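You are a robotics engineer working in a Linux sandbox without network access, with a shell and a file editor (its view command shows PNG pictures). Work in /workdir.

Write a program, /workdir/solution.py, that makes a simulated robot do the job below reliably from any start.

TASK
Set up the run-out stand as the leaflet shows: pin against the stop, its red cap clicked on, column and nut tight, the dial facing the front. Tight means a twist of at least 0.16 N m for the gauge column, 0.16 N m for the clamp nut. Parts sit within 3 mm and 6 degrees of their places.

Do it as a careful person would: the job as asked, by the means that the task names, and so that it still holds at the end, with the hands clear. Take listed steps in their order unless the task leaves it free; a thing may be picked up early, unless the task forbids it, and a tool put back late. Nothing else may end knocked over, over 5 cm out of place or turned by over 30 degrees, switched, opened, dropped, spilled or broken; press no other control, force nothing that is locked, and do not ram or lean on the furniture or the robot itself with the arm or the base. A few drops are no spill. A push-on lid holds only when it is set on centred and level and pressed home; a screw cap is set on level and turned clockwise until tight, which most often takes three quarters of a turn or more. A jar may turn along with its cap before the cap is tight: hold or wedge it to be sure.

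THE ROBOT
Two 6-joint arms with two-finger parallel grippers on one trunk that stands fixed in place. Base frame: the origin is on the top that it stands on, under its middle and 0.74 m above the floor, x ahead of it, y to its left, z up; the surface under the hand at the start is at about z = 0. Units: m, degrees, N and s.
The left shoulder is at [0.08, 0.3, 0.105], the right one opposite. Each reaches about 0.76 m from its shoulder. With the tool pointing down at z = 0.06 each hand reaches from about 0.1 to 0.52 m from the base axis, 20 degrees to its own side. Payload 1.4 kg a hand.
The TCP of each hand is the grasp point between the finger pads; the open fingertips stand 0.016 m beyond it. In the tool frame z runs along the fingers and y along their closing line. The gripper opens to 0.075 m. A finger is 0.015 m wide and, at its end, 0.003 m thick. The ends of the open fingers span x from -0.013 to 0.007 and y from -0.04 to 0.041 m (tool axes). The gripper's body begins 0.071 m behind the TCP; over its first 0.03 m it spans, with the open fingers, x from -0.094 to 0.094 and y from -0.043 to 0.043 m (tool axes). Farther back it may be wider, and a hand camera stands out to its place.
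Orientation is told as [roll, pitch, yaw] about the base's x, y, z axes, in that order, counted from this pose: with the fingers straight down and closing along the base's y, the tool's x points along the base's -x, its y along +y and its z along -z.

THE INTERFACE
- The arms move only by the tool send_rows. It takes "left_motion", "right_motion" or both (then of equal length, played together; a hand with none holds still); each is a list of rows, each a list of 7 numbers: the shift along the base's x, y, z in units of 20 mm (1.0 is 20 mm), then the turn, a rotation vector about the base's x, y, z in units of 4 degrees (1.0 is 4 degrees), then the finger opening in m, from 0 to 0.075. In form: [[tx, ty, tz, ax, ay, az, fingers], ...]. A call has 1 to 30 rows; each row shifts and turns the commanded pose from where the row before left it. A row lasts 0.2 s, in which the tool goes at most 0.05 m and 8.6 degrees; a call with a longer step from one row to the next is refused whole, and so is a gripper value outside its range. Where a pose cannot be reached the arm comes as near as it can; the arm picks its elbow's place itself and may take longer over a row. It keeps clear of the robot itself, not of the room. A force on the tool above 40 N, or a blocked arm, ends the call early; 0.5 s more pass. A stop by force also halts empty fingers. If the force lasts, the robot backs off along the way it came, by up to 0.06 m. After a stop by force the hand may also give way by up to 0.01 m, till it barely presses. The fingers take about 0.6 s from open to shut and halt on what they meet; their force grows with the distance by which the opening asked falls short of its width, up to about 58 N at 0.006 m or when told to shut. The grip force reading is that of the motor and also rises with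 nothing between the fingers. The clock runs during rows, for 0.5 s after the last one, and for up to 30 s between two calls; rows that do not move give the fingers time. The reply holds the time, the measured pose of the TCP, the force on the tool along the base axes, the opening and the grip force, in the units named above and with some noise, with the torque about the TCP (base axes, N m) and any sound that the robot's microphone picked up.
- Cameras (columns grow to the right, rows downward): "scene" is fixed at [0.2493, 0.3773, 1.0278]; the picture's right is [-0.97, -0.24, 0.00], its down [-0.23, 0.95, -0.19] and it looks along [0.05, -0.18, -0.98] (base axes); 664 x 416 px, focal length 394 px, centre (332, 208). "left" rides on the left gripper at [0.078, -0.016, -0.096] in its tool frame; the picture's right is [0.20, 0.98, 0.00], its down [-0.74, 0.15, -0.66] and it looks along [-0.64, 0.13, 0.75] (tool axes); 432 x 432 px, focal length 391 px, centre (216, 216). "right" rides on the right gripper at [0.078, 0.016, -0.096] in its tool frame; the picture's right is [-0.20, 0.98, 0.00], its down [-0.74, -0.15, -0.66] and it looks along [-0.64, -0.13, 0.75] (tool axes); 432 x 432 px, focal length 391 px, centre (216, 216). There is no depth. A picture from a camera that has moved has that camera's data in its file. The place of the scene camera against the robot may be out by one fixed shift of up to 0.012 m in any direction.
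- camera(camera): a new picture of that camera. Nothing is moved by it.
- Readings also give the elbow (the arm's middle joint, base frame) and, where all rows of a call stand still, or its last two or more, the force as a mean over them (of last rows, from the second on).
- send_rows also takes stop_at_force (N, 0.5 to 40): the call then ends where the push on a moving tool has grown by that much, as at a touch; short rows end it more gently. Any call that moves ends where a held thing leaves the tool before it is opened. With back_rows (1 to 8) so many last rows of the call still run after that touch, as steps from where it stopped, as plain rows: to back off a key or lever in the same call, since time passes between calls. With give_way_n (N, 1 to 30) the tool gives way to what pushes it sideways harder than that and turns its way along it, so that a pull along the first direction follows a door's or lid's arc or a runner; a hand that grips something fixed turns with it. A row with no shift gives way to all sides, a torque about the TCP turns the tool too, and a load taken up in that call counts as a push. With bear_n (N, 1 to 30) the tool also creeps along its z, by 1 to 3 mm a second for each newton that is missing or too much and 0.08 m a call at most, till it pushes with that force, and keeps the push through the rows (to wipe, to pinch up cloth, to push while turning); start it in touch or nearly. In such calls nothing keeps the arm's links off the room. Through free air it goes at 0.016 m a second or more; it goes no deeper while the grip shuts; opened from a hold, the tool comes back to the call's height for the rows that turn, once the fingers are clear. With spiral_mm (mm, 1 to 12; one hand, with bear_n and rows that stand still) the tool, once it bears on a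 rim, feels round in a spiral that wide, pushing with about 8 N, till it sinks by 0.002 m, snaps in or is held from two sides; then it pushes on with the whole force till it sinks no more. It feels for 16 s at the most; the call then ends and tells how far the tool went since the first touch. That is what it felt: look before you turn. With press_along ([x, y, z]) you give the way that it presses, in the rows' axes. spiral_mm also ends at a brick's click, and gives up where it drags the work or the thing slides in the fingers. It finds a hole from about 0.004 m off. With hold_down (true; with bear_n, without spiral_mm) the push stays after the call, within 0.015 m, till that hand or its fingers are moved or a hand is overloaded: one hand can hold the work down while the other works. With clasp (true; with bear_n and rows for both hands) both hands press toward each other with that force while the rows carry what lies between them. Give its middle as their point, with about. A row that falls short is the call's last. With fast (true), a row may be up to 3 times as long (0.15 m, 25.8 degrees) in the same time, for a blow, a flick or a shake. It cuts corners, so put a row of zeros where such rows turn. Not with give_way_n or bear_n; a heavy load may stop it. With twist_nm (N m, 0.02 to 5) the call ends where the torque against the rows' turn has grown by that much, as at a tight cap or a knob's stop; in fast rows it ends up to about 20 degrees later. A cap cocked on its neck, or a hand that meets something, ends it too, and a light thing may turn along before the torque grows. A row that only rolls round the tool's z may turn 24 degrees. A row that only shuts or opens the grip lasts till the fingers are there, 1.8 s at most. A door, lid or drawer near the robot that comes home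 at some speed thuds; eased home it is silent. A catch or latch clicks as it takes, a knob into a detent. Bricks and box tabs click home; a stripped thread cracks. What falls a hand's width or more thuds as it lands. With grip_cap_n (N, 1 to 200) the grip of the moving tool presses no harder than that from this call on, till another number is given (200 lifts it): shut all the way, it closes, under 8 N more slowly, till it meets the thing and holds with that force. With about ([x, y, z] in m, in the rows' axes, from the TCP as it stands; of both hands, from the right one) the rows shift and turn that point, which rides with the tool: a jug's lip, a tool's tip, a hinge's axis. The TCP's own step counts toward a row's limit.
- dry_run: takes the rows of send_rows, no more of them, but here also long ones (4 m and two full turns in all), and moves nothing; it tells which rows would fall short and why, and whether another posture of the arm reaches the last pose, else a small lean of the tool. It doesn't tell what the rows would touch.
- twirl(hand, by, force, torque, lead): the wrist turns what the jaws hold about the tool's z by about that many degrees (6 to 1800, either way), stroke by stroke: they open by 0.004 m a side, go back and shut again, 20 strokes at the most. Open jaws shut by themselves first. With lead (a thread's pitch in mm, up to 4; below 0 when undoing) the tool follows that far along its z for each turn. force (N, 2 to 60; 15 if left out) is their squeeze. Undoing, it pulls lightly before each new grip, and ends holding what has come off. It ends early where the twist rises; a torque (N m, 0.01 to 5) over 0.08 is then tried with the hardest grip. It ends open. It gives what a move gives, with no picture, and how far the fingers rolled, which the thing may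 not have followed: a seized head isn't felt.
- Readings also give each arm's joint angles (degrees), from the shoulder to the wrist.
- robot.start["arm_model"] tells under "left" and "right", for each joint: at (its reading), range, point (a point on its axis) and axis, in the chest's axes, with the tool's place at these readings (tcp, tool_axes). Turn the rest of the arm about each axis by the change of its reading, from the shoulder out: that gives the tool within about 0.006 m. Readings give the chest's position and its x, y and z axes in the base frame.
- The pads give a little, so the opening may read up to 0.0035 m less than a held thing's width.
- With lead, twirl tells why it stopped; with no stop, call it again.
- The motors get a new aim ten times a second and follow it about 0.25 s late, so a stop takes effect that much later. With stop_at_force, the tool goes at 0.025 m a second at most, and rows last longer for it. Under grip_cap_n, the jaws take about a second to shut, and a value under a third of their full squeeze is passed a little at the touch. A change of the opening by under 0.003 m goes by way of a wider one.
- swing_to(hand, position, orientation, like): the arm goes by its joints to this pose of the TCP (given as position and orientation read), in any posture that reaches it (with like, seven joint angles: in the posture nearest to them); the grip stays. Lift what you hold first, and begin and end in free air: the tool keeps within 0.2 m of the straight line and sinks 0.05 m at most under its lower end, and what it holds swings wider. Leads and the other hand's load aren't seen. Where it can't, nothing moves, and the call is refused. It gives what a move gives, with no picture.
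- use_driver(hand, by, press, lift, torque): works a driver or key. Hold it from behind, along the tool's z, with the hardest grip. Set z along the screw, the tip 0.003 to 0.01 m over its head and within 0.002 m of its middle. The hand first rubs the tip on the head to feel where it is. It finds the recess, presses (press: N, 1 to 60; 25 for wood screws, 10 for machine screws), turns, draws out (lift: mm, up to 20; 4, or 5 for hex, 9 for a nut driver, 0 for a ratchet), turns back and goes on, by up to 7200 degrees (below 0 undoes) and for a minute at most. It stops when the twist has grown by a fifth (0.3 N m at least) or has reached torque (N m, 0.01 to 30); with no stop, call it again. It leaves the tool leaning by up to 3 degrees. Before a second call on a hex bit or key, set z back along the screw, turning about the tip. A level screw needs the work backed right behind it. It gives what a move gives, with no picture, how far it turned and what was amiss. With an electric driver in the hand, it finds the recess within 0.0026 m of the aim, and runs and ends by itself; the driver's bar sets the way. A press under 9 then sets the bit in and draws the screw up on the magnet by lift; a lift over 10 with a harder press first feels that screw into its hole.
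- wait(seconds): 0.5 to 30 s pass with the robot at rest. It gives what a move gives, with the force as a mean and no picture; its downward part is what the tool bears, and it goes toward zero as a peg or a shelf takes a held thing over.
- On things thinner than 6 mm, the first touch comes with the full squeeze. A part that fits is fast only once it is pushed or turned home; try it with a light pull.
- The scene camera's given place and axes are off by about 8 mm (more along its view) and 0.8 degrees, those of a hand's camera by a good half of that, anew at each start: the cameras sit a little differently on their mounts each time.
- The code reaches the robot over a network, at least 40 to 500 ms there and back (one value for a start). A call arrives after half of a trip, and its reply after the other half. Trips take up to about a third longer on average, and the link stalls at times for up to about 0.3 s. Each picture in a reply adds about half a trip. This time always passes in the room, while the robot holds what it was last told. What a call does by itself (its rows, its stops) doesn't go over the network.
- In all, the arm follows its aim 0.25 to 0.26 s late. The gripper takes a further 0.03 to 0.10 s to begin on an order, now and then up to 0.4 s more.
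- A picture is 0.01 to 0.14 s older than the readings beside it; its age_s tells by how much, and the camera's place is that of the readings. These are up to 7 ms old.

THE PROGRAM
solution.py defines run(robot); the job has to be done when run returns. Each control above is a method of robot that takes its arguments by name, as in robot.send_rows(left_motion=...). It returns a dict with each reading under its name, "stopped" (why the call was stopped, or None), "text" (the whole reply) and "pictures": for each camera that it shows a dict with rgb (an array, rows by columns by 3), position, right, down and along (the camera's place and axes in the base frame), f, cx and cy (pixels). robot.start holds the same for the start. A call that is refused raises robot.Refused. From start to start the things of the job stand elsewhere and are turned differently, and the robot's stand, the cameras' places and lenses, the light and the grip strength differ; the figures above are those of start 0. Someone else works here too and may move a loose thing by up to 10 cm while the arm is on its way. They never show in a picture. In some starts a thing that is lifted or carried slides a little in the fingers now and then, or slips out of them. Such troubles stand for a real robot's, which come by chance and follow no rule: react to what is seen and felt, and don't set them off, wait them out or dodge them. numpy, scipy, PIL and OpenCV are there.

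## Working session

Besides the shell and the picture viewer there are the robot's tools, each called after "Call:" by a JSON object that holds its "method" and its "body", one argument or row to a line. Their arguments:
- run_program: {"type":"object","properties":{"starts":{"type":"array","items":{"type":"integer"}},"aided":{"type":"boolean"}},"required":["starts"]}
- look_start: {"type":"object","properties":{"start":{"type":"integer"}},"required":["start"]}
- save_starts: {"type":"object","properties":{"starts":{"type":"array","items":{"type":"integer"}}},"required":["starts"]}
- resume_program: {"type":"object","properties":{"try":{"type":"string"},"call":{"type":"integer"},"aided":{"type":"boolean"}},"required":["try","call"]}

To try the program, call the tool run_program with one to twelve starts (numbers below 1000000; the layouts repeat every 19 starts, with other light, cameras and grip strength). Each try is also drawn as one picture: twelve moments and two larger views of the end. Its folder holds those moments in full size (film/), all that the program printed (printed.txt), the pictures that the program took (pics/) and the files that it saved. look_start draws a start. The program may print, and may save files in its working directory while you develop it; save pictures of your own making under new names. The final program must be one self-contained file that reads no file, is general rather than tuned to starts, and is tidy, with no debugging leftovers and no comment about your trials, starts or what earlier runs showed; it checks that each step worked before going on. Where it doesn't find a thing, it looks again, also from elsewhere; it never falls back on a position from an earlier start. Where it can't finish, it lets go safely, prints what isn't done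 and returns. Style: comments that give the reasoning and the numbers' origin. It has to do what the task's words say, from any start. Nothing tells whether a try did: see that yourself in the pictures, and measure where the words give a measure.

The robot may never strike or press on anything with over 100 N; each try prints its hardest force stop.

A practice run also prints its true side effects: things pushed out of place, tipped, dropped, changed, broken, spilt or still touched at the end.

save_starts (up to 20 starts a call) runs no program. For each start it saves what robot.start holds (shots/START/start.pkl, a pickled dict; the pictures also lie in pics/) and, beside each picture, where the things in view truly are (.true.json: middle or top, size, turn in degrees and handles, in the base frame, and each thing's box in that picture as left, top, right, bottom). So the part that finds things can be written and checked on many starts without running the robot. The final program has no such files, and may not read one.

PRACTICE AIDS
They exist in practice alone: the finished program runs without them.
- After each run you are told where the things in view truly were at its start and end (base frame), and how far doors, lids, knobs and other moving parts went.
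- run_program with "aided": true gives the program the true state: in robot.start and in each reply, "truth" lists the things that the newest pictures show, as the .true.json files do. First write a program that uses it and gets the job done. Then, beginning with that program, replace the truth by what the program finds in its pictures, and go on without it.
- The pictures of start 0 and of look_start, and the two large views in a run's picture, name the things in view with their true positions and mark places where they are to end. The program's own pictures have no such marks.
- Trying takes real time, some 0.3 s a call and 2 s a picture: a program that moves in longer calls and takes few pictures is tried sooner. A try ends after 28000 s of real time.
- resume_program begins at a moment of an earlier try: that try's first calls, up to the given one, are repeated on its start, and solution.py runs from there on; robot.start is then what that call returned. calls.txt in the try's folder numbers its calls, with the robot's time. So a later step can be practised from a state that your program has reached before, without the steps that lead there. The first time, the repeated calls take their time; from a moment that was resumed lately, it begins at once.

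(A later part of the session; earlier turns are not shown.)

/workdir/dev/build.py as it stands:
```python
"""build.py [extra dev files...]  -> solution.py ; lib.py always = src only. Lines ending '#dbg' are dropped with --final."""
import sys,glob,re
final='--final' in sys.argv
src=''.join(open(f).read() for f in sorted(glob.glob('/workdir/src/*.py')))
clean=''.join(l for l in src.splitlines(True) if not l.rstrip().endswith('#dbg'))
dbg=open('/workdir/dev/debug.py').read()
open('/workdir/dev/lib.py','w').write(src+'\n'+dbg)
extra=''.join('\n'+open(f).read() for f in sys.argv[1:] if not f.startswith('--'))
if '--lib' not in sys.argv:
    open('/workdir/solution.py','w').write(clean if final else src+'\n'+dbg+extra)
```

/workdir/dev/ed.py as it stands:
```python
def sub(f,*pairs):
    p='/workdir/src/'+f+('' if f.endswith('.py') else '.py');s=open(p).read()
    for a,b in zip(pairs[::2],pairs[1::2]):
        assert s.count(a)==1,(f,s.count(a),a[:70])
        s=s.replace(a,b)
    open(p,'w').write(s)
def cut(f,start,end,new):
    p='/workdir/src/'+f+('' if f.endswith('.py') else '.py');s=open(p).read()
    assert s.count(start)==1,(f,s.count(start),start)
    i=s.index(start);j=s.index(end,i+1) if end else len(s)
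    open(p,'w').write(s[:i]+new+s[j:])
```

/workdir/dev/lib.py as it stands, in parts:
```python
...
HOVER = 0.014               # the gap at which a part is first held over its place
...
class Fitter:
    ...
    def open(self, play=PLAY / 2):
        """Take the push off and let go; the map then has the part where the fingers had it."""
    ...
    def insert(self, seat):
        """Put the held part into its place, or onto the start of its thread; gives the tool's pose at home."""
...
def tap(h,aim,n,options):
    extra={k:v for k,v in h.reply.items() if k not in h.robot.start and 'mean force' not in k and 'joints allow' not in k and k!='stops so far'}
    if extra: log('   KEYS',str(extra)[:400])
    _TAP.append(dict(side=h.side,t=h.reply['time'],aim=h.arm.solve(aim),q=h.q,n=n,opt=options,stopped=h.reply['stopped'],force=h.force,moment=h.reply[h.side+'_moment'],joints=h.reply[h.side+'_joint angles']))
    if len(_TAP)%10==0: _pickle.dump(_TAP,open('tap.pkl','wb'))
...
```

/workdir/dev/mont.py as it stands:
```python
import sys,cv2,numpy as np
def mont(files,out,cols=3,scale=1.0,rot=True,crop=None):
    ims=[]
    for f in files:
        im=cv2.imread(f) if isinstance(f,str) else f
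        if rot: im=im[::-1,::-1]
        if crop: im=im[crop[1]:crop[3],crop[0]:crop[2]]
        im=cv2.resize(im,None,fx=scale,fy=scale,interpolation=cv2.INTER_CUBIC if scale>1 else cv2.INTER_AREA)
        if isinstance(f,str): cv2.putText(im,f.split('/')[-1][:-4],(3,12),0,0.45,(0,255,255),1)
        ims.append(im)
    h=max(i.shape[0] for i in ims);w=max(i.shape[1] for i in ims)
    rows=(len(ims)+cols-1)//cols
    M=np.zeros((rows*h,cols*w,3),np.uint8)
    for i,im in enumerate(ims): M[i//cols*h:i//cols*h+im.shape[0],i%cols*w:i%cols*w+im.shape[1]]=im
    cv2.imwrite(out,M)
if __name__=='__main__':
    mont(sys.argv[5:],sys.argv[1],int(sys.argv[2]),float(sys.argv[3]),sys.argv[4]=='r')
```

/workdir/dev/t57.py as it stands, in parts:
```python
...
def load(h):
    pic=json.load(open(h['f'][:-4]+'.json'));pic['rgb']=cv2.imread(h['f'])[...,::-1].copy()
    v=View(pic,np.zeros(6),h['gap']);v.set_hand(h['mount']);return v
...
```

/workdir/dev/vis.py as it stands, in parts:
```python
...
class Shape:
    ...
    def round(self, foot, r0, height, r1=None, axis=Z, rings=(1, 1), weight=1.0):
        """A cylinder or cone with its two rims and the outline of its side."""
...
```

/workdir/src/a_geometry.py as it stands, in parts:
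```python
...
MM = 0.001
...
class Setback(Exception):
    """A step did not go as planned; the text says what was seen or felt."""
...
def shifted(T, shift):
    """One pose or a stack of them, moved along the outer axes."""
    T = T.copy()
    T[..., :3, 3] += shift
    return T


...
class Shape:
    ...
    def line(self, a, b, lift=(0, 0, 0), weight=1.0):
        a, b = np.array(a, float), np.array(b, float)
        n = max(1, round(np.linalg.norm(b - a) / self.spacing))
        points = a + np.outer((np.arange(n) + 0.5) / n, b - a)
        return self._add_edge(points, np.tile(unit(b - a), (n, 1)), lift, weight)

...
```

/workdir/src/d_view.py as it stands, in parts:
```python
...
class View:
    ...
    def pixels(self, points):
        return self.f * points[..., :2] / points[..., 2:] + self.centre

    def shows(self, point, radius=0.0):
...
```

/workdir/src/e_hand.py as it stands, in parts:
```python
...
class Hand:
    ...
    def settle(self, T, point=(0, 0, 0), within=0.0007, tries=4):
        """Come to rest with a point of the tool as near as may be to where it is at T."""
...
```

```bash
cd /workdir; sed -n 243,440p src/h_fitter.py
```

```text
    def draw_out(self, depth):
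        """Lift the held part out of the holder; if it jams and takes the holder along, put both back."""
        hand, gripped, name = self.hand, self.hand.tool, self.bench.held.kind.name
        for rise in 0.012, depth + HOVER:
            hand.line(shifted(gripped, rise * Z), 0.006)
            log('  drawn %.0f' % (rise / MM), hand.force, hand.moment)  #dbg
            if np.linalg.norm(hand.moment[:2]) > 0.22:      # the holder hangs off-centre with 0.4 N m
                hand.line(gripped, 0.003)
                self.open()
                hand.barred.append(hand.q)
                raise Setback('the %s jams in the holder' % name)

    def check_hold(self, view):
        """See how the part lies in the fingers now; it may have slid between the pads, most likely downward."""
        bench, hold, (earlier, clearest) = self.bench, self.first_hold, self.clearest or (None, None)
        kind, screens, expected = bench.held.kind, bench.screens(view, [bench.held]), inv(self.survey.mount) @ hold
        down = carried(hold) @ np.r_[self.hand.tool[2, :3] * [MM, 0, MM], 0, 0, 0]
        roll = carried(at(0, 0, -DIAL_HUB))[:, 4] * DEG * (kind is DIAL)        # held by its rim, it turns like a wheel

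        def misleads(match):
            # A part that merely looks a little larger or smaller in this light has not moved toward the camera.
            if view.apart(kind.shape, best.pose, match.pose) < 0.001:
                return True
            # If it has not moved, a better pose suits the earlier picture too; else it fits the edges of what lies behind.
            return (earlier and view.unmoved(earlier, kind.shape, expected, match.pose, screens)
                    and earlier.pull(match.pose, earlier.trace(kind.shape, match.pose), 2).score < clearest.score - 0.03)

        # It may be held as it was, have slid, have turned or, if it is long and smooth, have run through lengthwise.
        by_its_top, best, slid = kind is ROD and hold[2, 2] < -0.5, None, False
        runs = (-12, 12, -24, 24) * (kind in (PIN, ROD) and not by_its_top)
        guesses = [(0, 1.2, 1, 1), (0, 2.5, 1.2, 4), (0, 2.5, 7, 7)] + [(run, 3.5, 4, 1) for run in runs]
        for run, mm, degrees, sunk in guesses:
            spread = carried(hold) @ doubt([mm, 0.4, mm], [0.7, degrees, 0.7]) @ carried(hold).T
            spread += np.outer(down, down) * sunk ** 2 + np.outer(roll, roll) * degrees ** 2
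            if mm < 2 and earlier:      # what is hidden now is taken from the earlier picture
                spread = np.linalg.inv(np.linalg.inv(spread) + 0.3 * clearest.H)
            match = view.match(kind.shape, expected @ at(0, 0, run), spread, screens, 5)
            if match and match.score > (best.score + (0.15 if run else 0.06) if best else bench.FAINT):
                if not (best and misleads(match)):
                    best, bench.hold, slid = match, self.survey.mount @ match.pose, mm > 2
        if best and (slid or not earlier or best.score * best.length > clearest.score * clearest.length):
            self.first_hold, self.clearest = bench.hold, (view, best)
        if best and by_its_top:
            self.find_rod_end(view, best.pose)
            best = best._replace(pose=inv(self.survey.mount) @ bench.hold)  #dbg
        if best: log('  hold', 'score %.2f len %d' % (best.score, best.length), six(offset(np.eye(4), bench.hold @ inv(hold))), 'SLID' * slid, 'tilt %.1f z %.1f' % (angle((self.survey.camera(view.q) @ best.pose)[:3, 2], Z), apply(self.survey.camera(view.q) @ best.pose, kind.middle)[2] / MM), [(t[2], round(t[0][2] / MM)) for t in true(kind) or []], snap('hold', view, [(kind.shape, best.pose)]))  #dbg
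        if not best:
            log('  hold NOT SEEN', snap('hold', view, [(kind.shape, expected)]))  #dbg
            self.hand.grip(0)       # a new reading of the opening tells whether it is gone

    def find_rod_end(self, view, seen):
        """The held rod's outline hardly tells how far it has run through the fingers, but its chamfer does.

        From the fingertips up, that is the first edge across the smooth side.
        """
        bench = self.bench
        heights = np.arange(apply(inv(bench.hold), FINGER[0, 0] * MM * Z)[2] / MM - 2, 120, 0.5)
        spokes = np.array([about(Z, bearing(inv(seen)[:3, 3]) + side)[:, 0] for side in range(-30, 31, 10)])
        row = view.first_step(apply(seen, MM * (5 * spokes + heights[:, None, None] * Z)))
        log('   rod end', row is not None and '%.1f' % (heights[row] - 92.3))  #dbg
        if row is not None and abs(heights[row] - 92.3) > 2.5:
            bench.hold = self.first_hold = bench.hold @ at(0, 0, heights[row] - 92.3)
            self.clearest = None

    def plate_here(self, view, but=()):
        """The plate's pose as this very picture has it, so that what is left of the arm's errors cancels."""
        bench, parts = self.bench, [thing for thing in self.bench.fitted() if thing.kind not in but]
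        stand, screens = bench.stand(parts), bench.screens(view, [bench.plate, *parts])
        expected, covariance = self.survey.expect(view.q, bench.plate.key)
        spread = 2 * covariance + doubt([0.7, 0.7, 0.3], 0.1)
        match = view.match(stand, expected, spread, screens)
        if match: log('  plate', 'score %.2f len %d' % (match.score, match.length), six(offset(expected, match.pose)), snap('plate', view, [(stand, match.pose)] + ([(bench.held.kind.shape, inv(self.survey.mount) @ bench.hold)] if bench.held else [])))  #dbg
        if not match or match.length < 60:      # too little of it is in view to tell
            return bench.pose(bench.plate)
        if match.score < bench.SURE:            # it may have been pushed along
            pushed = doubt([5, 5, 0.3], [0.1, 0.1, 2])
            wide = view.match(stand, expected, covariance + pushed, screens)
            if wide and wide.score > max(bench.SURE, match.score + 0.12):
                log('  plate shifted', 'score %.2f' % wide.score, six(offset(expected, wide.pose)))  #dbg
                bench.enter(bench.plate, bench.pose(bench.plate), pushed)
                self.survey.add(bench.plate.key, view.q, wide)
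                return bench.pose(bench.plate)
            if match.score < bench.FAINT:
                raise Missing(bench.plate)
        # Neighbouring edge points err alike, so where they tell little, as of the tilt, the arm knows better.
        H, b = 0.05 * match.H, 0.05 * (match.b + match.H @ offset(expected, match.pose))
        log('   tempered', six(np.linalg.solve(H + np.linalg.inv(spread), b)))  #dbg
        return self.survey.camera(view.q) @ nudge(expected, np.linalg.solve(H + np.linalg.inv(spread), b))

    def bring(self, places, final=False):
        """Carry the held part to just before the best of some places; gives that place and the part's turn."""
        bench, kind = self.bench, self.bench.held.kind
        bench.watch()
        planner = Planner(bench, bench.held, [Grip(inv(bench.hold), self.hand.width, 0)])
        places = places if final else [place for rest in places for place in planner.releases(rest)]
        costs = [(planner.seating(place) if final else planner.access(place, PLAY / 2))[0] + place.cost for place in places]
        costs = np.reshape(costs, (len(places), len(kind.turns)))
        for i, j in zip(*np.unravel_index(np.argsort(costs, None)[:6], costs.shape)):
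            place, home = places[i], places[i].pose @ kind.turns[j] @ inv(bench.hold)
            if costs[i, j] < np.inf and bench.space().go(shifted(home, (place.depth + HOVER) * place.way), 0.016, [home]):
                return place, kind.turns[j]
        raise Setback('the arm cannot bring the %s to its place' % kind.name)

    def slide(self, home, way, depth=0, force=0, enough=0.001):
        """Take the part to a tool pose by short steps, till it stops following; gives how far it stays short.

        If that is more than enough, a push that grows up to the force takes it on.
        """
        hand, tip = self.hand, self.bench.hold[:3, 3]

        def short():
            return (apply(hand.tool, tip) - apply(home, tip)) @ way

        def note(tag):  #dbg
            miss = apply(hand.tool, tip) - apply(home, tip); log('     slide', tag, 'short %.1f' % (short() / MM), ((miss - way * short()) / MM).round(1), six(difference(hand.tool, home))[3:].round(1), hand.force)  #dbg
        level, push, hand.snapped = short(), 5, False
        while level > -0.002 and short() - level < 0.002:       # that much trailing is a push of 7 N at the most
            before, level = level, level - (0.005 if 0.007 < level < depth - 0.005 else 0.002)
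            hand.line(shifted(home, level * way), 0.0025, shifted(home, before * way))
            note('level %.1f' % (level / MM))  #dbg
        while push <= force and short() > enough and not hand.snapped and np.linalg.norm(hand.force) < 30:
            before = short()
            hand.press(shifted(home, before * way), tip, -push * way)
            note('push %d' % push)  #dbg
            push += 5 * (before - short() < 0.001)
        return short()

    def set_down(self, rests):
        """Lay the held part on the handiest of some rests or, failing that, on the table in any way that it can."""
        bench, hand, thing = self.bench, self.hand, self.bench.held
        place, turn = self.bring([*rests, *bench.makeshift_rests()])
        log('  set down', show(place.pose), place.ends is not None, 'cost %.0f' % place.cost)  #dbg
        if place.depth:
            self.insert(inv(bench.pose(bench.plate)) @ place.pose)
        else:
            home = place.pose @ turn @ inv(bench.hold)
            self.check_hold(hand.look())
            # A part that has slid a little goes down as the hand is; it rights itself.
            lowest = [apply(pose, np.concatenate(thing.kind.shape.corners))[:, 2].min() for pose in (place.pose, home @ bench.hold)]
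            home = shifted(home, (lowest[0] - lowest[1]) * Z)
            self.exit = shifted(home, HOVER * Z)
            hand.settle(shifted(home, 0.004 * Z), within=0.001)
            self.slide(home, Z)
        self.open()
        lying = (place.pose if place.ends is None else place.ends) @ turn
        shift = apply(bench.pose(thing), thing.kind.middle) - apply(place.pose @ turn, thing.kind.middle)
        bench.enter(thing, shifted(lying, shift * [1, 1, 0]), doubt(2, 1.5) if place.ends is None else doubt(4, 4))
        self.withdraw()

    def shove(self, thing):
        """With the shut fingertips, push a part that the fingers cannot get round out into the open; False if there is no way."""
        bench, hand = self.bench, self.hand
        for first, last, lying in Planner(bench, thing, thing.kind.grips).shoves():
            space, hand.opening = bench.space(), 0
            if space.go(first @ BACK, then=[last, first]):
                log('  shove', show(bench.pose(thing)), show(first), (last - first)[:3, 3] / MM, show(lying))  #dbg
                self.exit, view, middle = first @ BACK, hand.look(), apply(bench.pose(thing), thing.kind.middle)
                match = bench.sight(view, thing, off=4)     # with the arm folded so far, the map is some mm out
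                fix = apply(self.survey.camera(view.q) @ match.pose, thing.kind.middle) - middle if match else 0.003 * Z
                first, last = shifted(first, fix), shifted(last, fix)
                log('   fix', fix / MM, bool(match))  #dbg
                hand.line(shifted(first, 0.003 * Z), 0.004)
                hand.settle(first, within=0.001, tries=2)
                with contextlib.suppress(Setback):      # as far as it will go
                    hand.line(last, 0.003, stop_at_force=25)
                bench.enter(thing, lying, doubt(10, 10))
                self.exit = shifted(hand.tool @ BACK, 0.008 * unit(first[:3, 3] - last[:3, 3]))
                self.withdraw()
                return True
        return False

    def line_up(self, seat, gap):
        """Hold the part at a gap before its place, by sight; gives the tool's pose at home and the way out."""
        bench, hand, kind = self.bench, self.hand, self.bench.held.kind
        for _ in range(5):
            view = hand.look()
            self.check_hold(view)
            plate = self.plate_here(view)
            home, way = plate @ seat @ inv(bench.hold), plate[:3, :3] @ kind.way
            near = shifted(home, gap * way)
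            miss = difference(hand.tool @ bench.hold, near @ bench.hold)
            log('  miss', six(miss))  #dbg
            if np.linalg.norm(miss[3:]) > 12 * DEG or not bench.space(loaded=False).cost(np.array([[near]]))[0] < np.inf:
                raise Setback('the %s has turned in the fingers' % kind.name)
            hand.settle(near, bench.hold[:3, 3])
            if np.linalg.norm(miss[:3]) < 0.0015:
                break
        return home, way

    def insert(self, seat):
        """Put the held part into its place, or onto the start of its thread; gives the tool's pose at home."""
        bench, hand, kind = self.bench, self.hand, self.bench.held.kind
        enough = kind.depth + 0.001 if kind in SCREWED else 0.0015      # a thread begins up to 7 mm before the seat

        def seen_short():       # a part that is pushed hard may slide in the fingers, so their pose does not tell
            self.check_hold(hand.look())
            return (hand.tool @ bench.hold - pose)[:3, 3] @ way
```

```bash
cd /workdir; python - <<'E'
import pickle,numpy as np
np.set_printoptions(precision=2,suppress=True,linewidth=200)
t=pickle.load(open('runs/034_start53/tap.pkl','rb'))
print(t[5].keys() if isinstance(t[5],dict) else t[5])
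for c in t:
    if 405<c['t']<430: print(round(c['t'],1),np.degrees(c['q']),c['force'],c['moment'],str(c['stopped'])[:50], c['aim'][:3,3]*1000 if hasattr(c['aim'],'shape') else c['aim'])
E
ls runs/034_start53 | head -30; ls runs/034_start53 | grep -E '^0?5[2-5]'
```

```text
dict_keys(['side', 't', 'aim', 'q', 'n', 'opt', 'stopped', 'force', 'moment', 'joints'])
calls.txt
d001_base_plate.jpg
d002_base_plate.jpg
d003_base_plate.jpg
d004_holder.jpg
d005_holder.jpg
d006_end_stop.jpg
d007_end_stop.jpg
d008_red_cap.jpg
d009_red_cap.jpg
d010_gauge_arm.jpg
d011_gauge_arm.jpg
d012_vee_block.jpg
d013_vee_block.jpg
d014_vee_block.jpg
d015_vee_block.jpg
d016_vee_block.jpg
d017_vee_block.jpg
d018_gauge_column.jpg
d019_gauge_column.jpg
d020_clamp_nut.jpg
d021_clamp_nut.jpg
d022_clamp_nut.jpg
d023_test_pin.jpg
d024_test_pin.jpg
d025_test_pin.jpg
d026_dial_gauge.jpg
d027_dial_gauge.jpg
d028_dial_gauge.jpg
d029_guide_rod.jpgTraceback (most recent call last):
  File "<stdin>", line 6, in <module>
IndexError: too many indices for array: array is 1-dimensional, but 2 were indexed
```

```bash
cd /workdir; python - <<'E'
import pickle,numpy as np
np.set_printoptions(precision=1,suppress=True,linewidth=200)
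t=pickle.load(open('runs/034_start53/tap.pkl','rb'))
for c in t:
    if 405<c['t']<430: print(round(c['t'],1),c['n'],'q',np.degrees(c['q']),'aim-q',np.degrees(c['aim']-c['q']),c['force'],c['moment'],str(c['stopped'])[:30])
E
python dev/mont.py tmp/m.jpg 3 1 0 runs/034_start53/d05[2-4]*
```

```text
406.4 3 q [ 61.2 -12.6 123.6  56.5  -4.9 -15. ] aim-q [ 0.1 -0.1  0.1 -0.2  0.6  0.4] [ 0.6 -0.2  0.2] [0.01, 0.04, 0.03] None
408.0 2 q [ 61.5 -12.5 123.7  56.3  -4.8 -14.8] aim-q [-0.2 -0.2  0.1 -0.   0.4  0.2] [ 0.3 -1.2  4.1] [0.05, 0.17, 0.04] None
409.6 3 q [ 61.1 -13.8 121.   60.1  -4.9 -14.9] aim-q [ 0.2 -0.3 -0.2  0.9  0.5 -0.3] [-0.2 -0.8 -4.1] [0.04, -0.01, 0.0] None
418.4 42 q [ 18.9  -7.9 110.2  68.9   4.2  36.9] aim-q [ -4.2  18.4 -20.3   2.7   4.2  24.5] [-1.7 -0.4 -4.3] [0.03, 0.01, -0.02] None
421.8 42 q [14.6 10.5 90.2 81.2 12.3 58.9] aim-q [ 0.1  0.1 -0.3 -9.6 -3.9  2.5] [-7.9 -7.4  2. ] [-0.27, 0.21, -0.16] None
426.0 7 q [14.4 11.2 85.4 83.6  9.2 60.4] aim-q [ 0.1  0.2  0.5 -7.  -2.3  1.7] [0.7 0.3 0. ] [0.0, 0.01, -0.01] stopped in row 7 (right hand):
427.8 2 q [14.3 11.2 85.4 84.1  9.3 60.3] aim-q [ 0.1  0.  -0.  -0.5 -0.1  0.1] [1.5 0.8 0. ] [0.02, 0.0, 0.02] None
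```

View /workdir/tmp/m.jpg

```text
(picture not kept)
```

```bash
cd /workdir; python - <<'E'
import sys; sys.path.insert(0,'dev')
from ed import *
sub('h_fitter','''                raise Setback('the %s has turned in the fingers' % kind.name)
            hand.settle(near, bench.hold[:3, 3])
''','''                raise Setback('the %s has turned in the fingers' % kind.name)
            if np.linalg.norm(miss[:2]) > HOVER + 0.004:        # hanging lower than it should, it may have caught on an edge
                hand.line(shifted(hand.tool, (max(miss[2], 0) + HOVER) * Z), 0.004)
            hand.settle(near, bench.hold[:3, 3])
''')
sub('d_view','''        return self.f * points[..., :2] / points[..., 2:] + self.centre
''','''        """What lies behind the camera lands far outside the picture."""
        return self.f * points[..., :2] / np.maximum(points[..., 2:], MM) + self.centre
''')
E
grep -h "  miss" runs/03[234]_*/log.txt | python -c "
import sys,re,numpy as np
m=np.array([[float(x) for x in re.search(r'miss \[(.*?)\]',l)[1].split()] for l in sys.stdin])
h=np.hypot(m[:,0],m[:,1]); print(len(m),np.sort(h)[-15:].round(1)); print(m[h>18])"
ls runs/034_start53 | grep -v '^d[0-9]' | grep -v '^state' | head -20; sed -n 1,60p dev/debug.py | grep -n "def judge" ; grep -n "def judge" -A28 dev/debug.py
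```

```text
1064 [11.4 11.4 11.7 11.7 11.8 12.5 12.5 12.7 13.7 14.4 16.4 18.  42.4 42.6
 48.8]
[[ 30.64 -29.55  -8.65  -7.14  -6.99   0.16]
 [ 30.48 -29.47   4.01 -12.72 -11.91  -0.48]
 [ 38.99  29.32   9.47   6.69  -6.19  -2.63]
 [ -7.43  16.43   9.21   3.9    0.35  -0.35]]
calls.txt
film
film.png
log.txt
lost_056.pkl
pics
printed.txt
solution.py
tap.pkl
43:def judge(job):
53:def judge_one(bench,kind):
43:def judge(job):
44-    for c in ('scene',job.bench.hand.side): note_truth(job.robot.camera(camera=c))
45-    if not true(PLATE): return ''
46-    c,yaw,_=true(PLATE)[0];P=frame(about(Z,yaw),[c[0],c[1],0]);out=[]
47-    for kind,seat in STEPS:
48-        want=apply(seat,kind.middle)
49-        for c,y,t in true(kind) or []:
50-            d=(apply(inv(P),np.array(c))-want)*1000
51-            if np.linalg.norm(d)<40: out.append('%s %.1f%s'%(kind.name.split()[0 if kind in(DIAL,VEE) else 1],np.linalg.norm(d),'/%d/%d'%((y-yaw+180)%360-180,t) if kind in(ARM,DIAL) else ''))
52-    return 't=%.0f '%job.bench.hand.reply['time']+', '.join(out)
53:def judge_one(bench,kind):
54-    if not true(PLATE): return ''
55-    c,yaw,_=true(PLATE)[0];P=frame(about(Z,yaw),[c[0],c[1],0]);out=[]
56-    for k,seat in STEPS:
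57-        for c,y,t in (true(kind) or []) if k is kind else []:
58-            d=(apply(inv(P),np.array(c))-apply(seat,kind.middle))*1000
59-            if np.linalg.norm(d)<40: out.append('TRUE %s/%d/%d'%(d.round(1),(y-yaw+90)%180-90,t))
60-    return ' '.join(out)
```

```bash
cd /workdir; python dev/build.py --final; python - <<'E'
import ast,re,collections
s=open('solution.py').read(); t=ast.parse(s)
words=collections.Counter(re.findall(r'[A-Za-z_]\w*',s))
for n in ast.walk(t):
    if isinstance(n,(ast.FunctionDef,ast.ClassDef)) and words[n.name]<2 and not n.name.startswith('__'): print('unused def',n.name)
    if isinstance(n,ast.Name) and isinstance(n.ctx,ast.Store) and words[n.id]<2: print('unused name',n.id,n.lineno)
    if isinstance(n,ast.Attribute) and isinstance(n.ctx,ast.Store) and words[n.attr]<2: print('unused attr',n.attr,n.lineno)
    if isinstance(n,ast.alias) and words[(n.asname or n.name).split('.')[-1]]<2: print('unused import',n.name)
    if isinstance(n,ast.FunctionDef):
        loads={x.id for x in ast.walk(n) if isinstance(x,ast.Name) and isinstance(x.ctx,ast.Load)}
        for x in ast.walk(n):
            if isinstance(x,ast.Name) and isinstance(x.ctx,ast.Store) and x.id not in loads and x.id!='_': print('local unused',n.name,x.id,x.lineno)
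        for a in n.args.args:
            if a.arg not in loads and a.arg not in('self','_'): print('arg unused',n.name,a.arg)
print(max(map(len,s.splitlines())))
E
grep -nE "\blog\(|dump\(|snap\(|truth|open\('|pickle|#dbg|trial|start [0-9]" solution.py; python -c "
import runpy; runpy.run_path('/workdir/solution.py'); print('imports ok')"; cp solution.py tmp/final_b.py
```

```text
141
839:        sharp = abs(np.log(tone[3:] / tone[:-3])) > 4 * self.FAINT
2042:                costs += 30 * length - 2 * np.log(min(grips, 6) + 0.001) + 6 * (1 - (gaps[i - 4] - gaps[i]) / 0.004)
imports ok
```

Call:
{"method": "run_program", "body": {
  "starts": [1000,1001,1002,1003,1004,1005,1006,1007,1008,1009,1010,1011],
  "aided": false
}}

```text
start 1000: the program ran to its end; ended at 1717 s after 984 calls; force stops 0; side effects: none; picture: runs/035_start1000/film.png
truly, at the start (base frame, m): stand base middle [0.293, 0.118, 0.016], turned -130.0 degrees; vee block middle [0.398, 0.305, 0.02], turned -116.0 degrees; vee block middle [0.327, 0.379, 0.02], turned -32.0 degrees; end stop middle [0.391, 0.446, 0.031], turned -140.0 degrees; stepped test pin middle [0.525, 0.191, 0.083], turned -99.0 degrees; guide rod middle [0.533, 0.245, 0.065], turned -99.0 degrees; height sleeve middle [0.154, 0.024, 0.025], turned -132.0 degrees; gauge arm middle [0.108, 0.181, 0.008], turned 170.0 degrees; dial gauge middle [0.544, 0.314, 0.061], turned -87.0 degrees; turning cap middle [0.101, 0.006, 0.009], turned -125.0 degrees; gauge column middle [0.331, -0.04, 0.045], turned -134.0 degrees; clamp nut middle [0.231, -0.06, 0.01], turned -162.0 degrees; gauge holder middle [0.535, 0.253, 0.023], turned -99.0 degrees; marker pen middle [0.262, -0.417, 0.009], turned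 -165.0 degrees; leaflet middle [0.575, 0.001, 0.133], turned -132.0 degrees
truly, at the end (base frame, m): stand base middle [0.293, 0.118, 0.016], turned -130.0 degrees; vee block middle [0.296, 0.174, 0.043], turned -130.0 degrees; vee block middle [0.238, 0.105, 0.043], turned -130.0 degrees; end stop middle [0.322, 0.205, 0.042], turned 140.0 degrees; stepped test pin middle [0.268, 0.141, 0.059], turned 140.0 degrees; guide rod middle [0.299, 0.112, 0.058], turned -122.0 degrees; height sleeve middle [0.327, 0.089, 0.065], turned -98.0 degrees; gauge arm middle [0.297, 0.114, 0.097], turned -131.0 degrees; dial gauge middle [0.266, 0.141, 0.12], turned -131.0 degrees; turning cap middle [0.222, 0.087, 0.059], turned -40.0 degrees; gauge column middle [0.326, 0.089, 0.068], turned -172.0 degrees; clamp nut middle [0.326, 0.089, 0.116], turned -57.0 degrees; marker pen middle [0.262, -0.417, 0.009], turned -165.0 degrees; gauge holder middle [0.535, 0.253, 0.023], turned -99.0 degrees
gauge arm: the arm cannot bring the gauge arm to its place
gauge arm: the arm cannot bring the gauge arm to its place
clamp nut: the clamp nut is not where it was
clamp nut: the clamp nut is not where it was
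The stand is set up.

start 1001: the program ran to its end; ended at 954 s after 577 calls; force stops 8, the hardest at 57 N; side effects: none; picture: runs/035_start1001/film.png
truly, at the start (base frame, m): stand base middle [0.302, 0.18, 0.016], turned -126.0 degrees; vee block middle [0.365, 0.348, 0.02], turned -141.0 degrees; vee block middle [0.286, 0.393, 0.02], turned -17.0 degrees; end stop middle [0.451, 0.468, 0.031], turned -108.0 degrees; stepped test pin middle [0.437, 0.3, 0.083], turned -169.0 degrees; guide rod middle [0.489, 0.31, 0.065], turned -169.0 degrees; height sleeve middle [0.304, -0.001, 0.025], turned -110.0 degrees; gauge arm middle [0.115, 0.167, 0.008], turned 136.0 degrees; dial gauge middle [0.558, 0.324, 0.061], turned -157.0 degrees; turning cap middle [0.198, 0.064, 0.009], turned -150.0 degrees; clamp nut middle [0.132, 0.108, 0.01], turned -132.0 degrees; gauge holder middle [0.497, 0.312, 0.023], turned -169.0 degrees; marker pen middle [0.262, -0.346, 0.009], turned -165.0 degrees; leaflet middle [0.604, 0.055, 0.133], turned -134.0 degrees
truly, at the end (base frame, m): stand base middle [0.302, 0.18, 0.016], turned -126.0 degrees; vee block middle [0.301, 0.236, 0.043], turned -126.0 degrees; vee block middle [0.249, 0.164, 0.043], turned 54.0 degrees; end stop middle [0.325, 0.269, 0.042], turned -125.0 degrees; stepped test pin middle [0.277, 0.202, 0.059], turned 144.0 degrees; guide rod middle [0.482, 0.342, 0.065], turned 164.0 degrees; height sleeve middle [0.304, -0.001, 0.025], turned -110.0 degrees; gauge arm middle [0.115, 0.167, 0.008], turned 136.0 degrees; dial gauge middle [0.549, 0.323, 0.061], turned 176.0 degrees; turning cap middle [0.413, 0.314, 0.009], turned 144.0 degrees; gauge column middle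 [0.366, 0.063, 0.045], turned -138.0 degrees; marker pen middle [0.262, -0.346, 0.009], turned -165.0 degrees; gauge holder middle [0.49, 0.339, 0.023], turned 165.0 degrees; worn wheel middle [-0.12, -0.474, 0.007], turned -135.0 degrees
test pin: the arm cannot bring the test pin to its place
test pin: the arm cannot bring the test pin to its place
red cap: the red cap is not where it was
red cap: no grip on the red cap is within reach
red cap: the arm did not get through: stopped in row 5 (left hand): the force on the tool
red cap: the arm did not get through: stopped in row 4 (left hand): the force on the tool
red cap: the arm did not get through: stopped in row 4 (left hand): the force on the tool
red cap: the arm did not get through: stopped in row 5 (left hand): the force on the tool
red cap: the arm did not get through: stopped in row 5 (left hand): the force on the tool
red cap: the arm did not get through: stopped in row 4 (left hand): the force on the tool
red cap: the arm did not get through: stopped in row 5 (left hand): the force on the tool
gave up on the red cap
Not in place: red cap, gauge column, height sleeve, guide rod, gauge arm, clamp nut, dial gauge

start 1002: the program ran to its end; ended at 1488 s after 1069 calls; force stops 0; side effects: none; picture: runs/035_start1002/film.png
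truly, at the start (base frame, m): stand base middle [0.358, -0.204, 0.016], turned -34.0 degrees; vee block middle [0.26, -0.072, 0.02], turned -40.0 degrees; vee block middle [0.168, -0.08, 0.02], turned 75.0 degrees; end stop middle [0.03, -0.104, 0.031], turned -36.0 degrees; stepped test pin middle [0.228, 0.005, 0.083], turned -51.0 degrees; guide rod middle [0.194, 0.047, 0.065], turned -51.0 degrees; height sleeve middle [0.579, -0.399, 0.025], turned -70.0 degrees; gauge arm middle [0.352, -0.438, 0.008], turned -138.0 degrees; dial gauge middle [0.15, 0.102, 0.061], turned -39.0 degrees; turning cap middle [0.411, -0.392, 0.009], turned -64.0 degrees; gauge column middle [0.537, -0.259, 0.045], turned -60.0 degrees; clamp nut middle [0.467, -0.351, 0.01], turned -52.0 degrees; gauge holder middle [0.189, 0.053, 0.023], turned -51.0 degrees; leaflet middle [0.632, -0.048, 0.133], turned -59.0 degrees
truly, at the end (base frame, m): stand base middle [0.358, -0.204, 0.016], turned -34.0 degrees; vee block middle [0.302, -0.207, 0.043], turned -34.0 degrees; vee block middle [0.377, -0.257, 0.043], turned -34.0 degrees; end stop middle [0.269, -0.184, 0.042], turned -124.0 degrees; stepped test pin middle [0.338, -0.23, 0.059], turned -124.0 degrees; gauge arm middle [0.362, -0.198, 0.097], turned -33.0 degrees; dial gauge middle [0.34, -0.232, 0.12], turned -35.0 degrees; turning cap middle [0.397, -0.27, 0.059], turned -124.0 degrees; clamp nut middle [0.383, -0.167, 0.116], turned -85.0 degrees; gauge holder middle [0.189, 0.053, 0.023], turned -51.0 degrees
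The stand is set up.

start 1003: the program ran to its end; ended at 1818 s after 1109 calls; force stops 0; side effects: none; picture: runs/035_start1003/film.png
truly, at the start (base frame, m): stand base middle [0.365, -0.149, 0.016], turned -48.0 degrees; vee block middle [0.213, -0.229, 0.02], turned -9.0 degrees; vee block middle [0.163, -0.124, 0.02], turned 76.0 degrees; end stop middle [0.049, -0.094, 0.031], turned -35.0 degrees; stepped test pin middle [0.232, 0.002, 0.083], turned -45.0 degrees; guide rod middle [0.194, 0.04, 0.065], turned -45.0 degrees; height sleeve middle [0.63, -0.307, 0.025], turned -66.0 degrees; gauge arm middle [0.438, -0.457, 0.008], turned -172.0 degrees; dial gauge middle [0.144, 0.09, 0.061], turned -33.0 degrees; turning cap middle [0.411, -0.339, 0.009], turned -65.0 degrees; gauge column middle [0.522, -0.219, 0.045], turned -48.0 degrees; clamp nut middle [0.466, -0.309, 0.01], turned -33.0 degrees; gauge holder middle [0.188, 0.046, 0.023], turned -45.0 degrees; leaflet middle [0.547, -0.034, 0.133], turned -45.0 degrees
truly, at the end (base frame, m): stand base middle [0.365, -0.148, 0.016], turned -48.0 degrees; vee block middle [0.31, -0.138, 0.043], turned -47.0 degrees; vee block middle [0.371, -0.204, 0.043], turned -47.0 degrees; end stop middle [0.283, -0.108, 0.042], turned -138.0 degrees; stepped test pin middle [0.339, -0.17, 0.059], turned -137.0 degrees; guide rod middle [0.372, -0.143, 0.058], turned -58.0 degrees; height sleeve middle [0.398, -0.119, 0.065], turned -41.0 degrees; gauge arm middle [0.37, -0.144, 0.097], turned -47.0 degrees; dial gauge middle [0.341, -0.172, 0.12], turned -48.0 degrees; turning cap middle [0.387, -0.222, 0.059], turned -137.0 degrees; gauge column middle [0.398, -0.119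, 0.068], turned -115.0 degrees; clamp nut middle [0.398, -0.119, 0.116], turned -92.0 degrees; gauge holder middle [0.188, 0.046, 0.023], turned -45.0 degrees
gauge column: the part has slipped out of the fingers
dial gauge: the dial gauge does not sit right
The stand is set up.

start 1004: the program ran to its end; ended at 1242 s after 744 calls; force stops 0; side effects: none; picture: runs/035_start1004/film.png
truly, at the start (base frame, m): stand base middle [0.286, 0.222, 0.016], turned -134.0 degrees; vee block middle [0.352, 0.374, 0.02], turned -126.0 degrees; vee block middle [0.435, 0.372, 0.02], turned -36.0 degrees; end stop middle [0.453, 0.544, 0.031], turned -116.0 degrees; stepped test pin middle [0.473, 0.279, 0.083], turned -150.0 degrees; guide rod middle [0.52, 0.306, 0.065], turned -150.0 degrees; gauge arm middle [0.075, 0.14, 0.008], turned 140.0 degrees; dial gauge middle [0.581, 0.341, 0.061], turned -138.0 degrees; turning cap middle [0.145, 0.044, 0.009], turned -137.0 degrees; gauge column middle [0.299, -0.023, 0.045], turned -152.0 degrees; clamp nut middle [0.249, 0.019, 0.01], turned -138.0 degrees; gauge holder middle [0.527, 0.31, 0.023], turned -150.0 degrees; marker pen middle [0.262, -0.346, 0.009], turned -165.0 degrees; leaflet middle [0.552, 0.026, 0.133], turned -133.0 degrees
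truly, at the end (base frame, m): stand base middle [0.286, 0.222, 0.016], turned -134.0 degrees; vee block middle [0.293, 0.278, 0.043], turned -134.0 degrees; vee block middle [0.231, 0.214, 0.043], turned -134.0 degrees; end stop middle [0.321, 0.307, 0.042], turned -134.0 degrees; stepped test pin middle [0.263, 0.247, 0.059], turned -44.0 degrees; guide rod middle [0.292, 0.216, 0.058], turned 168.0 degrees; height sleeve middle [0.318, 0.192, 0.065], turned -95.0 degrees; gauge arm middle [0.291, 0.218, 0.097], turned -135.0 degrees; dial gauge middle [0.262, 0.246, 0.12], turned -133.0 degrees; turning cap middle [0.213, 0.196, 0.059], turned 136.0 degrees; gauge column middle [0.318, 0.192, 0.068], turned -64.0 degrees; clamp nut middle [0.318, 0.192, 0.116], turned -150.0 degrees; marker pen middle [0.262, -0.346, 0.009], turned -165.0 degrees; worn wheel middle [-0.12, -0.474, 0.007], turned -135.0 degrees
The stand is set up.

start 1005: the program ran to its end; ended at 1656 s after 1021 calls; force stops 0; side effects: none; picture: runs/035_start1005/film.png
truly, at the start (base frame, m): stand base middle [0.366, 0.15, 0.016], turned -131.0 degrees; vee block middle [0.455, 0.262, 0.02], turned -121.0 degrees; vee block middle [0.397, 0.388, 0.02], turned -76.0 degrees; end stop middle [0.56, 0.317, 0.031], turned -117.0 degrees; stepped test pin middle [0.564, 0.19, 0.083], turned -123.0 degrees; guide rod middle [0.594, 0.236, 0.065], turned -123.0 degrees; height sleeve middle [0.103, -0.017, 0.025], turned -125.0 degrees; gauge arm middle [0.146, 0.159, 0.008], turned 157.0 degrees; dial gauge middle [0.631, 0.294, 0.061], turned -111.0 degrees; turning cap middle [0.236, -0.061, 0.009], turned -99.0 degrees; gauge column middle [0.414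, -0.009, 0.045], turned -127.0 degrees; clamp nut middle [0.309, -0.045, 0.01], turned -172.0 degrees; marker pen middle [0.297, -0.382, 0.009], turned -165.0 degrees; gauge holder middle [0.598, 0.242, 0.023], turned -123.0 degrees; leaflet middle [0.577, -0.038, 0.133], turned -134.0 degrees
truly, at the end (base frame, m): stand base middle [0.366, 0.15, 0.016], turned -131.0 degrees; vee block middle [0.371, 0.207, 0.043], turned -131.0 degrees; vee block middle [0.311, 0.139, 0.043], turned -132.0 degrees; end stop middle [0.397, 0.237, 0.042], turned -41.0 degrees; stepped test pin middle [0.342, 0.175, 0.059], turned 139.0 degrees; guide rod middle [0.372, 0.145, 0.058], turned -148.0 degrees; height sleeve middle [0.4, 0.121, 0.065], turned -34.0 degrees; gauge arm middle [0.371, 0.146, 0.097], turned -131.0 degrees; dial gauge middle [0.341, 0.173, 0.12], turned -131.0 degrees; turning cap middle [0.295, 0.121, 0.059], turned 139.0 degrees; gauge column middle [0.399, 0.121, 0.068], turned -46.0 degrees; clamp nut middle [0.399, 0.121, 0.116], turned 178.0 degrees; marker pen middle [0.297, -0.382, 0.009], turned -165.0 degrees; worn wheel middle [-0.085, -0.509, 0.007], turned -135.0 degrees
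The stand is set up.

start 1006: the program ran to its end; ended at 1456 s after 987 calls; force stops 0; side effects: none; picture: runs/035_start1006/film.png
truly, at the start (base frame, m): stand base middle [0.341, 0.173, 0.016], turned -156.0 degrees; vee block middle [0.249, 0.325, 0.02], turned -117.0 degrees; vee block middle [0.312, 0.459, 0.02], turned -78.0 degrees; end stop middle [0.574, 0.47, 0.031], turned -152.0 degrees; stepped test pin middle [0.551, 0.248, 0.083], turned -143.0 degrees; guide rod middle [0.594, 0.28, 0.065], turned -143.0 degrees; height sleeve middle [0.084, 0.026, 0.025], turned -171.0 degrees; gauge arm middle [0.113, 0.188, 0.008], turned 152.0 degrees; dial gauge middle [0.65, 0.322, 0.061], turned -131.0 degrees; turning cap middle [0.135, -0.011, 0.009], turned -127.0 degrees; gauge column middle [0.223, 0.003, 0.045], turned -122.0 degrees; clamp nut middle [0.131, 0.111, 0.01], turned -151.0 degrees; marker pen middle [0.262, -0.346, 0.009], turned -165.0 degrees; gauge holder middle [0.6, 0.285, 0.023], turned -143.0 degrees; leaflet middle [0.571, 0.0, 0.133], turned -136.0 degrees
truly, at the end (base frame, m): stand base middle [0.341, 0.173, 0.016], turned -156.0 degrees; vee block middle [0.369, 0.222, 0.043], turned -156.0 degrees; vee block middle [0.286, 0.186, 0.043], turned -156.0 degrees; end stop middle [0.405, 0.239, 0.042], turned -156.0 degrees; stepped test pin middle [0.33, 0.205, 0.059], turned 114.0 degrees; guide rod middle [0.344, 0.166, 0.058], turned 156.0 degrees; height sleeve middle [0.359, 0.133, 0.065], turned -40.0 degrees; gauge arm middle [0.344, 0.168, 0.097], turned -157.0 degrees; dial gauge middle [0.328, 0.204, 0.12], turned -156.0 degrees; turning cap middle [0.264, 0.176, 0.059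], turned -66.0 degrees; gauge column middle [0.359, 0.133, 0.068], turned -37.0 degrees; clamp nut middle [0.359, 0.133, 0.116], turned -159.0 degrees; marker pen middle [0.262, -0.346, 0.009], turned -165.0 degrees; worn wheel middle [-0.12, -0.474, 0.007], turned -135.0 degrees; gauge holder middle [0.6, 0.285, 0.023], turned -143.0 degrees
vee block: the vee block is not where it was
gauge arm: no grip on the gauge arm is within reach
gauge arm: no grip on the gauge arm is within reach
The stand is set up.

start 1007: the program ran to its end; ended at 1428 s after 965 calls; force stops 0; side effects: none; picture: runs/035_start1007/film.png
truly, at the start (base frame, m): stand base middle [0.325, 0.173, 0.016], turned -108.0 degrees; vee block middle [0.261, 0.344, 0.02], turned -147.0 degrees; vee block middle [0.321, 0.44, 0.02], turned -16.0 degrees; end stop middle [0.414, 0.373, 0.031], turned -122.0 degrees; stepped test pin middle [0.549, 0.313, 0.083], turned -104.0 degrees; guide rod middle [0.562, 0.365, 0.065], turned -104.0 degrees; height sleeve middle [0.261, -0.055, 0.025], turned -171.0 degrees; gauge arm middle [0.106, 0.077, 0.008], turned 132.0 degrees; dial gauge middle [0.578, 0.433, 0.061], turned -92.0 degrees; turning cap middle [0.144, 0.002, 0.009], turned -136.0 degrees; gauge column middle [0.226, 0.0, 0.045], turned -128.0 degrees; clamp nut middle [0.182, 0.055, 0.01], turned -149.0 degrees; gauge holder middle [0.564, 0.373, 0.023], turned -104.0 degrees; marker pen middle [0.262, -0.346, 0.009], turned -165.0 degrees; leaflet middle [0.605, 0.026, 0.133], turned -135.0 degrees
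truly, at the end (base frame, m): stand base middle [0.325, 0.173, 0.016], turned -108.0 degrees; vee block middle [0.307, 0.227, 0.043], turned 72.0 degrees; vee block middle [0.279, 0.141, 0.043], turned -108.0 degrees; end stop middle [0.319, 0.264, 0.042], turned -108.0 degrees; stepped test pin middle [0.293, 0.186, 0.059], turned 162.0 degrees; guide rod middle [0.333, 0.171, 0.058], turned -122.0 degrees; height sleeve middle [0.367, 0.159, 0.065], turned -145.0 degrees; gauge arm middle [0.331, 0.171, 0.097], turned -108.0 degrees; dial gauge middle [0.293, 0.184, 0.12], turned -108.0 degrees; turning cap middle [0.271, 0.117, 0.059], turned 162.0 degrees; gauge column middle [0.367, 0.159, 0.068], turned -105.0 degrees; clamp nut middle [0.367, 0.159, 0.116], turned 152.0 degrees; marker pen middle [0.262, -0.346, 0.009], turned -165.0 degrees
dial gauge: the dial gauge does not sit right
The stand is set up.

start 1008: the program ran to its end; ended at 1832 s after 914 calls; force stops 0; side effects: none; picture: runs/035_start1008/film.png
truly, at the start (base frame, m): stand base middle [0.304, 0.226, 0.016], turned -132.0 degrees; vee block middle [0.438, 0.302, 0.02], turned -143.0 degrees; vee block middle [0.29, 0.451, 0.02], turned -84.0 degrees; end stop middle [0.417, 0.392, 0.031], turned -128.0 degrees; stepped test pin middle [0.523, 0.309, 0.083], turned -135.0 degrees; guide rod middle [0.561, 0.347, 0.065], turned -135.0 degrees; height sleeve middle [0.241, -0.025, 0.025], turned -153.0 degrees; gauge arm middle [0.031, 0.122, 0.008], turned 100.0 degrees; dial gauge middle [0.611, 0.396, 0.061], turned -123.0 degrees; turning cap middle [0.116, 0.044, 0.009], turned -108.0 degrees; gauge column middle [0.311, 0.04, 0.045], turned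 -113.0 degrees; clamp nut middle [0.164, 0.109, 0.01], turned -122.0 degrees; marker pen middle [0.262, -0.346, 0.009], turned -165.0 degrees; leaflet middle [0.509, -0.039, 0.133], turned -130.0 degrees
truly, at the end (base frame, m): stand base middle [0.304, 0.226, 0.016], turned -132.0 degrees; vee block middle [0.309, 0.282, 0.043], turned -132.0 degrees; vee block middle [0.249, 0.215, 0.043], turned -132.0 degrees; end stop middle [0.337, 0.312, 0.042], turned -132.0 degrees; stepped test pin middle [0.282, 0.252, 0.059], turned -42.0 degrees; guide rod middle [0.311, 0.221, 0.058], turned 150.0 degrees; height sleeve middle [0.337, 0.196, 0.065], turned -119.0 degrees; gauge arm middle [0.31, 0.223, 0.097], turned -135.0 degrees; dial gauge middle [0.281, 0.25, 0.12], turned -132.0 degrees; turning cap middle [0.234, 0.198, 0.059], turned -42.0 degrees; gauge column middle [0.337, 0.196, 0.068], turned -3.0 degrees; clamp nut middle [0.337, 0.196, 0.116], turned -97.0 degrees; marker pen middle [0.262, -0.346, 0.009], turned -165.0 degrees; worn wheel middle [-0.12, -0.474, 0.007], turned -135.0 degrees; leaflet middle [0.509, -0.039, 0.133], turned -130.0 degrees
vee block: the part has slipped out of the fingers
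vee block: the vee block is not where it was
test pin: the test pin jams in the holder
gauge column: the part has slipped out of the fingers
The stand is set up.

start 1009: the program ran to its end; ended at 1631 s after 820 calls; force stops 0; side effects: none; picture: runs/035_start1009/film.png
truly, at the start (base frame, m): stand base middle [0.321, 0.173, 0.016], turned -112.0 degrees; vee block middle [0.295, 0.39, 0.02], turned -127.0 degrees; vee block middle [0.341, 0.502, 0.02], turned -85.0 degrees; end stop middle [0.427, 0.51, 0.031], turned -93.0 degrees; stepped test pin middle [0.563, 0.254, 0.083], turned -125.0 degrees; guide rod middle [0.594, 0.298, 0.065], turned -125.0 degrees; height sleeve middle [0.114, 0.053, 0.025], turned -108.0 degrees; gauge arm middle [0.128, 0.182, 0.008], turned 127.0 degrees; dial gauge middle [0.634, 0.355, 0.061], turned -113.0 degrees; turning cap middle [0.053, 0.107, 0.009], turned -169.0 degrees; gauge column middle [0.296, -0.023, 0.045], turned -130.0 degrees; clamp nut middle [0.159, 0.108, 0.01], turned -159.0 degrees; marker pen middle [0.262, -0.346, 0.009], turned -165.0 degrees; gauge holder middle [0.599, 0.304, 0.023], turned -125.0 degrees; leaflet middle [0.583, 0.024, 0.133], turned -141.0 degrees
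truly, at the end (base frame, m): stand base middle [0.321, 0.173, 0.016], turned -112.0 degrees; vee block middle [0.306, 0.228, 0.043], turned -112.0 degrees; vee block middle [0.273, 0.144, 0.043], turned 68.0 degrees; end stop middle [0.321, 0.264, 0.042], turned -112.0 degrees; stepped test pin middle [0.29, 0.187, 0.059], turned 158.0 degrees; guide rod middle [0.328, 0.17, 0.058], turned -143.0 degrees; height sleeve middle [0.362, 0.157, 0.065], turned -55.0 degrees; gauge arm middle [0.326, 0.17, 0.097], turned -111.0 degrees; dial gauge middle [0.288, 0.184, 0.12], turned -113.0 degrees; turning cap middle [0.263, 0.12, 0.059], turned -22.0 degrees; gauge column middle [0.361, 0.157, 0.068], turned -136.0 degrees; clamp nut middle [0.361, 0.157, 0.116], turned 138.0 degrees; marker pen middle [0.262, -0.346, 0.009], turned -165.0 degrees; worn wheel middle [-0.12, -0.474, 0.007], turned -135.0 degrees
The stand is set up.

start 1010: the program ran to its end; ended at 1528 s after 846 calls; force stops 0; side effects: none; picture: runs/035_start1010/film.png
truly, at the start (base frame, m): stand base middle [0.289, 0.195, 0.016], turned -125.0 degrees; vee block middle [0.429, 0.274, 0.02], turned -160.0 degrees; vee block middle [0.425, 0.417, 0.02], turned -39.0 degrees; end stop middle [0.43, 0.537, 0.031], turned -159.0 degrees; stepped test pin middle [0.467, 0.15, 0.083], turned -124.0 degrees; guide rod middle [0.497, 0.195, 0.065], turned -124.0 degrees; height sleeve middle [0.339, -0.036, 0.025], turned -122.0 degrees; gauge arm middle [0.074, 0.136, 0.008], turned 105.0 degrees; dial gauge middle [0.536, 0.253, 0.061], turned -112.0 degrees; turning cap middle [0.217, -0.037, 0.009], turned -152.0 degrees; gauge column middle [0.381, 0.006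, 0.045], turned -119.0 degrees; clamp nut middle [0.222, 0.041, 0.01], turned -145.0 degrees; marker pen middle [0.262, -0.346, 0.009], turned -165.0 degrees; gauge holder middle [0.502, 0.201, 0.023], turned -124.0 degrees; leaflet middle [0.562, -0.004, 0.133], turned -133.0 degrees
truly, at the end (base frame, m): stand base middle [0.289, 0.195, 0.016], turned -125.0 degrees; vee block middle [0.287, 0.251, 0.043], turned -125.0 degrees; vee block middle [0.235, 0.178, 0.043], turned 55.0 degrees; end stop middle [0.31, 0.284, 0.042], turned 145.0 degrees; stepped test pin middle [0.262, 0.216, 0.059], turned 145.0 degrees; guide rod middle [0.295, 0.19, 0.058], turned -139.0 degrees; height sleeve middle [0.325, 0.169, 0.065], turned -100.0 degrees; gauge arm middle [0.294, 0.191, 0.097], turned -125.0 degrees; dial gauge middle [0.261, 0.214, 0.12], turned -125.0 degrees; turning cap middle [0.221, 0.157, 0.059], turned 145.0 degrees; gauge column middle [0.325, 0.169, 0.068], turned -49.0 degrees; clamp nut middle [0.325, 0.169, 0.116], turned -152.0 degrees; marker pen middle [0.262, -0.346, 0.009], turned -165.0 degrees; gauge holder middle [0.502, 0.201, 0.023], turned -124.0 degrees
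dial gauge: the dial gauge does not sit right
The stand is set up.

start 1011: the program ran to its end; ended at 1287 s after 833 calls; force stops 0; side effects: none; picture: runs/035_start1011/film.png
truly, at the start (base frame, m): stand base middle [0.321, 0.165, 0.016], turned -128.0 degrees; vee block middle [0.281, 0.332, 0.02], turned -121.0 degrees; vee block middle [0.391, 0.454, 0.02], turned -89.0 degrees; end stop middle [0.327, 0.469, 0.031], turned -139.0 degrees; stepped test pin middle [0.489, 0.29, 0.083], turned -128.0 degrees; guide rod middle [0.522, 0.333, 0.065], turned -128.0 degrees; height sleeve middle [0.249, -0.042, 0.025], turned -105.0 degrees; gauge arm middle [0.1, 0.095, 0.008], turned 161.0 degrees; dial gauge middle [0.564, 0.389, 0.061], turned -116.0 degrees; turning cap middle [0.137, -0.024, 0.009], turned -145.0 degrees; gauge column middle [0.347, -0.008, 0.045], turned -114.0 degrees; clamp nut middle [0.22, 0.041, 0.01], turned -124.0 degrees; marker pen middle [0.262, -0.346, 0.009], turned -165.0 degrees; leaflet middle [0.583, 0.031, 0.133], turned -133.0 degrees; gauge holder middle [0.526, 0.34, 0.023], turned -128.0 degrees
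truly, at the end (base frame, m): stand base middle [0.321, 0.165, 0.016], turned -128.0 degrees; vee block middle [0.323, 0.222, 0.043], turned -128.0 degrees; vee block middle [0.267, 0.151, 0.043], turned -128.0 degrees; end stop middle [0.347, 0.254, 0.042], turned -128.0 degrees; stepped test pin middle [0.297, 0.189, 0.059], turned 142.0 degrees; guide rod middle [0.328, 0.16, 0.058], turned -179.0 degrees; height sleeve middle [0.356, 0.138, 0.065], turned -71.0 degrees; gauge arm middle [0.326, 0.162, 0.097], turned -129.0 degrees; dial gauge middle [0.295, 0.188, 0.12], turned -127.0 degrees; turning cap middle [0.252, 0.133, 0.059], turned 142.0 degrees; gauge column middle [0.356, 0.138, 0.068], turned 42.0 degrees; clamp nut middle [0.356, 0.138, 0.116], turned -117.0 degrees; marker pen middle [0.262, -0.346, 0.009], turned -165.0 degrees
gauge arm: the part has slipped out of the fingers
The stand is set up.
```

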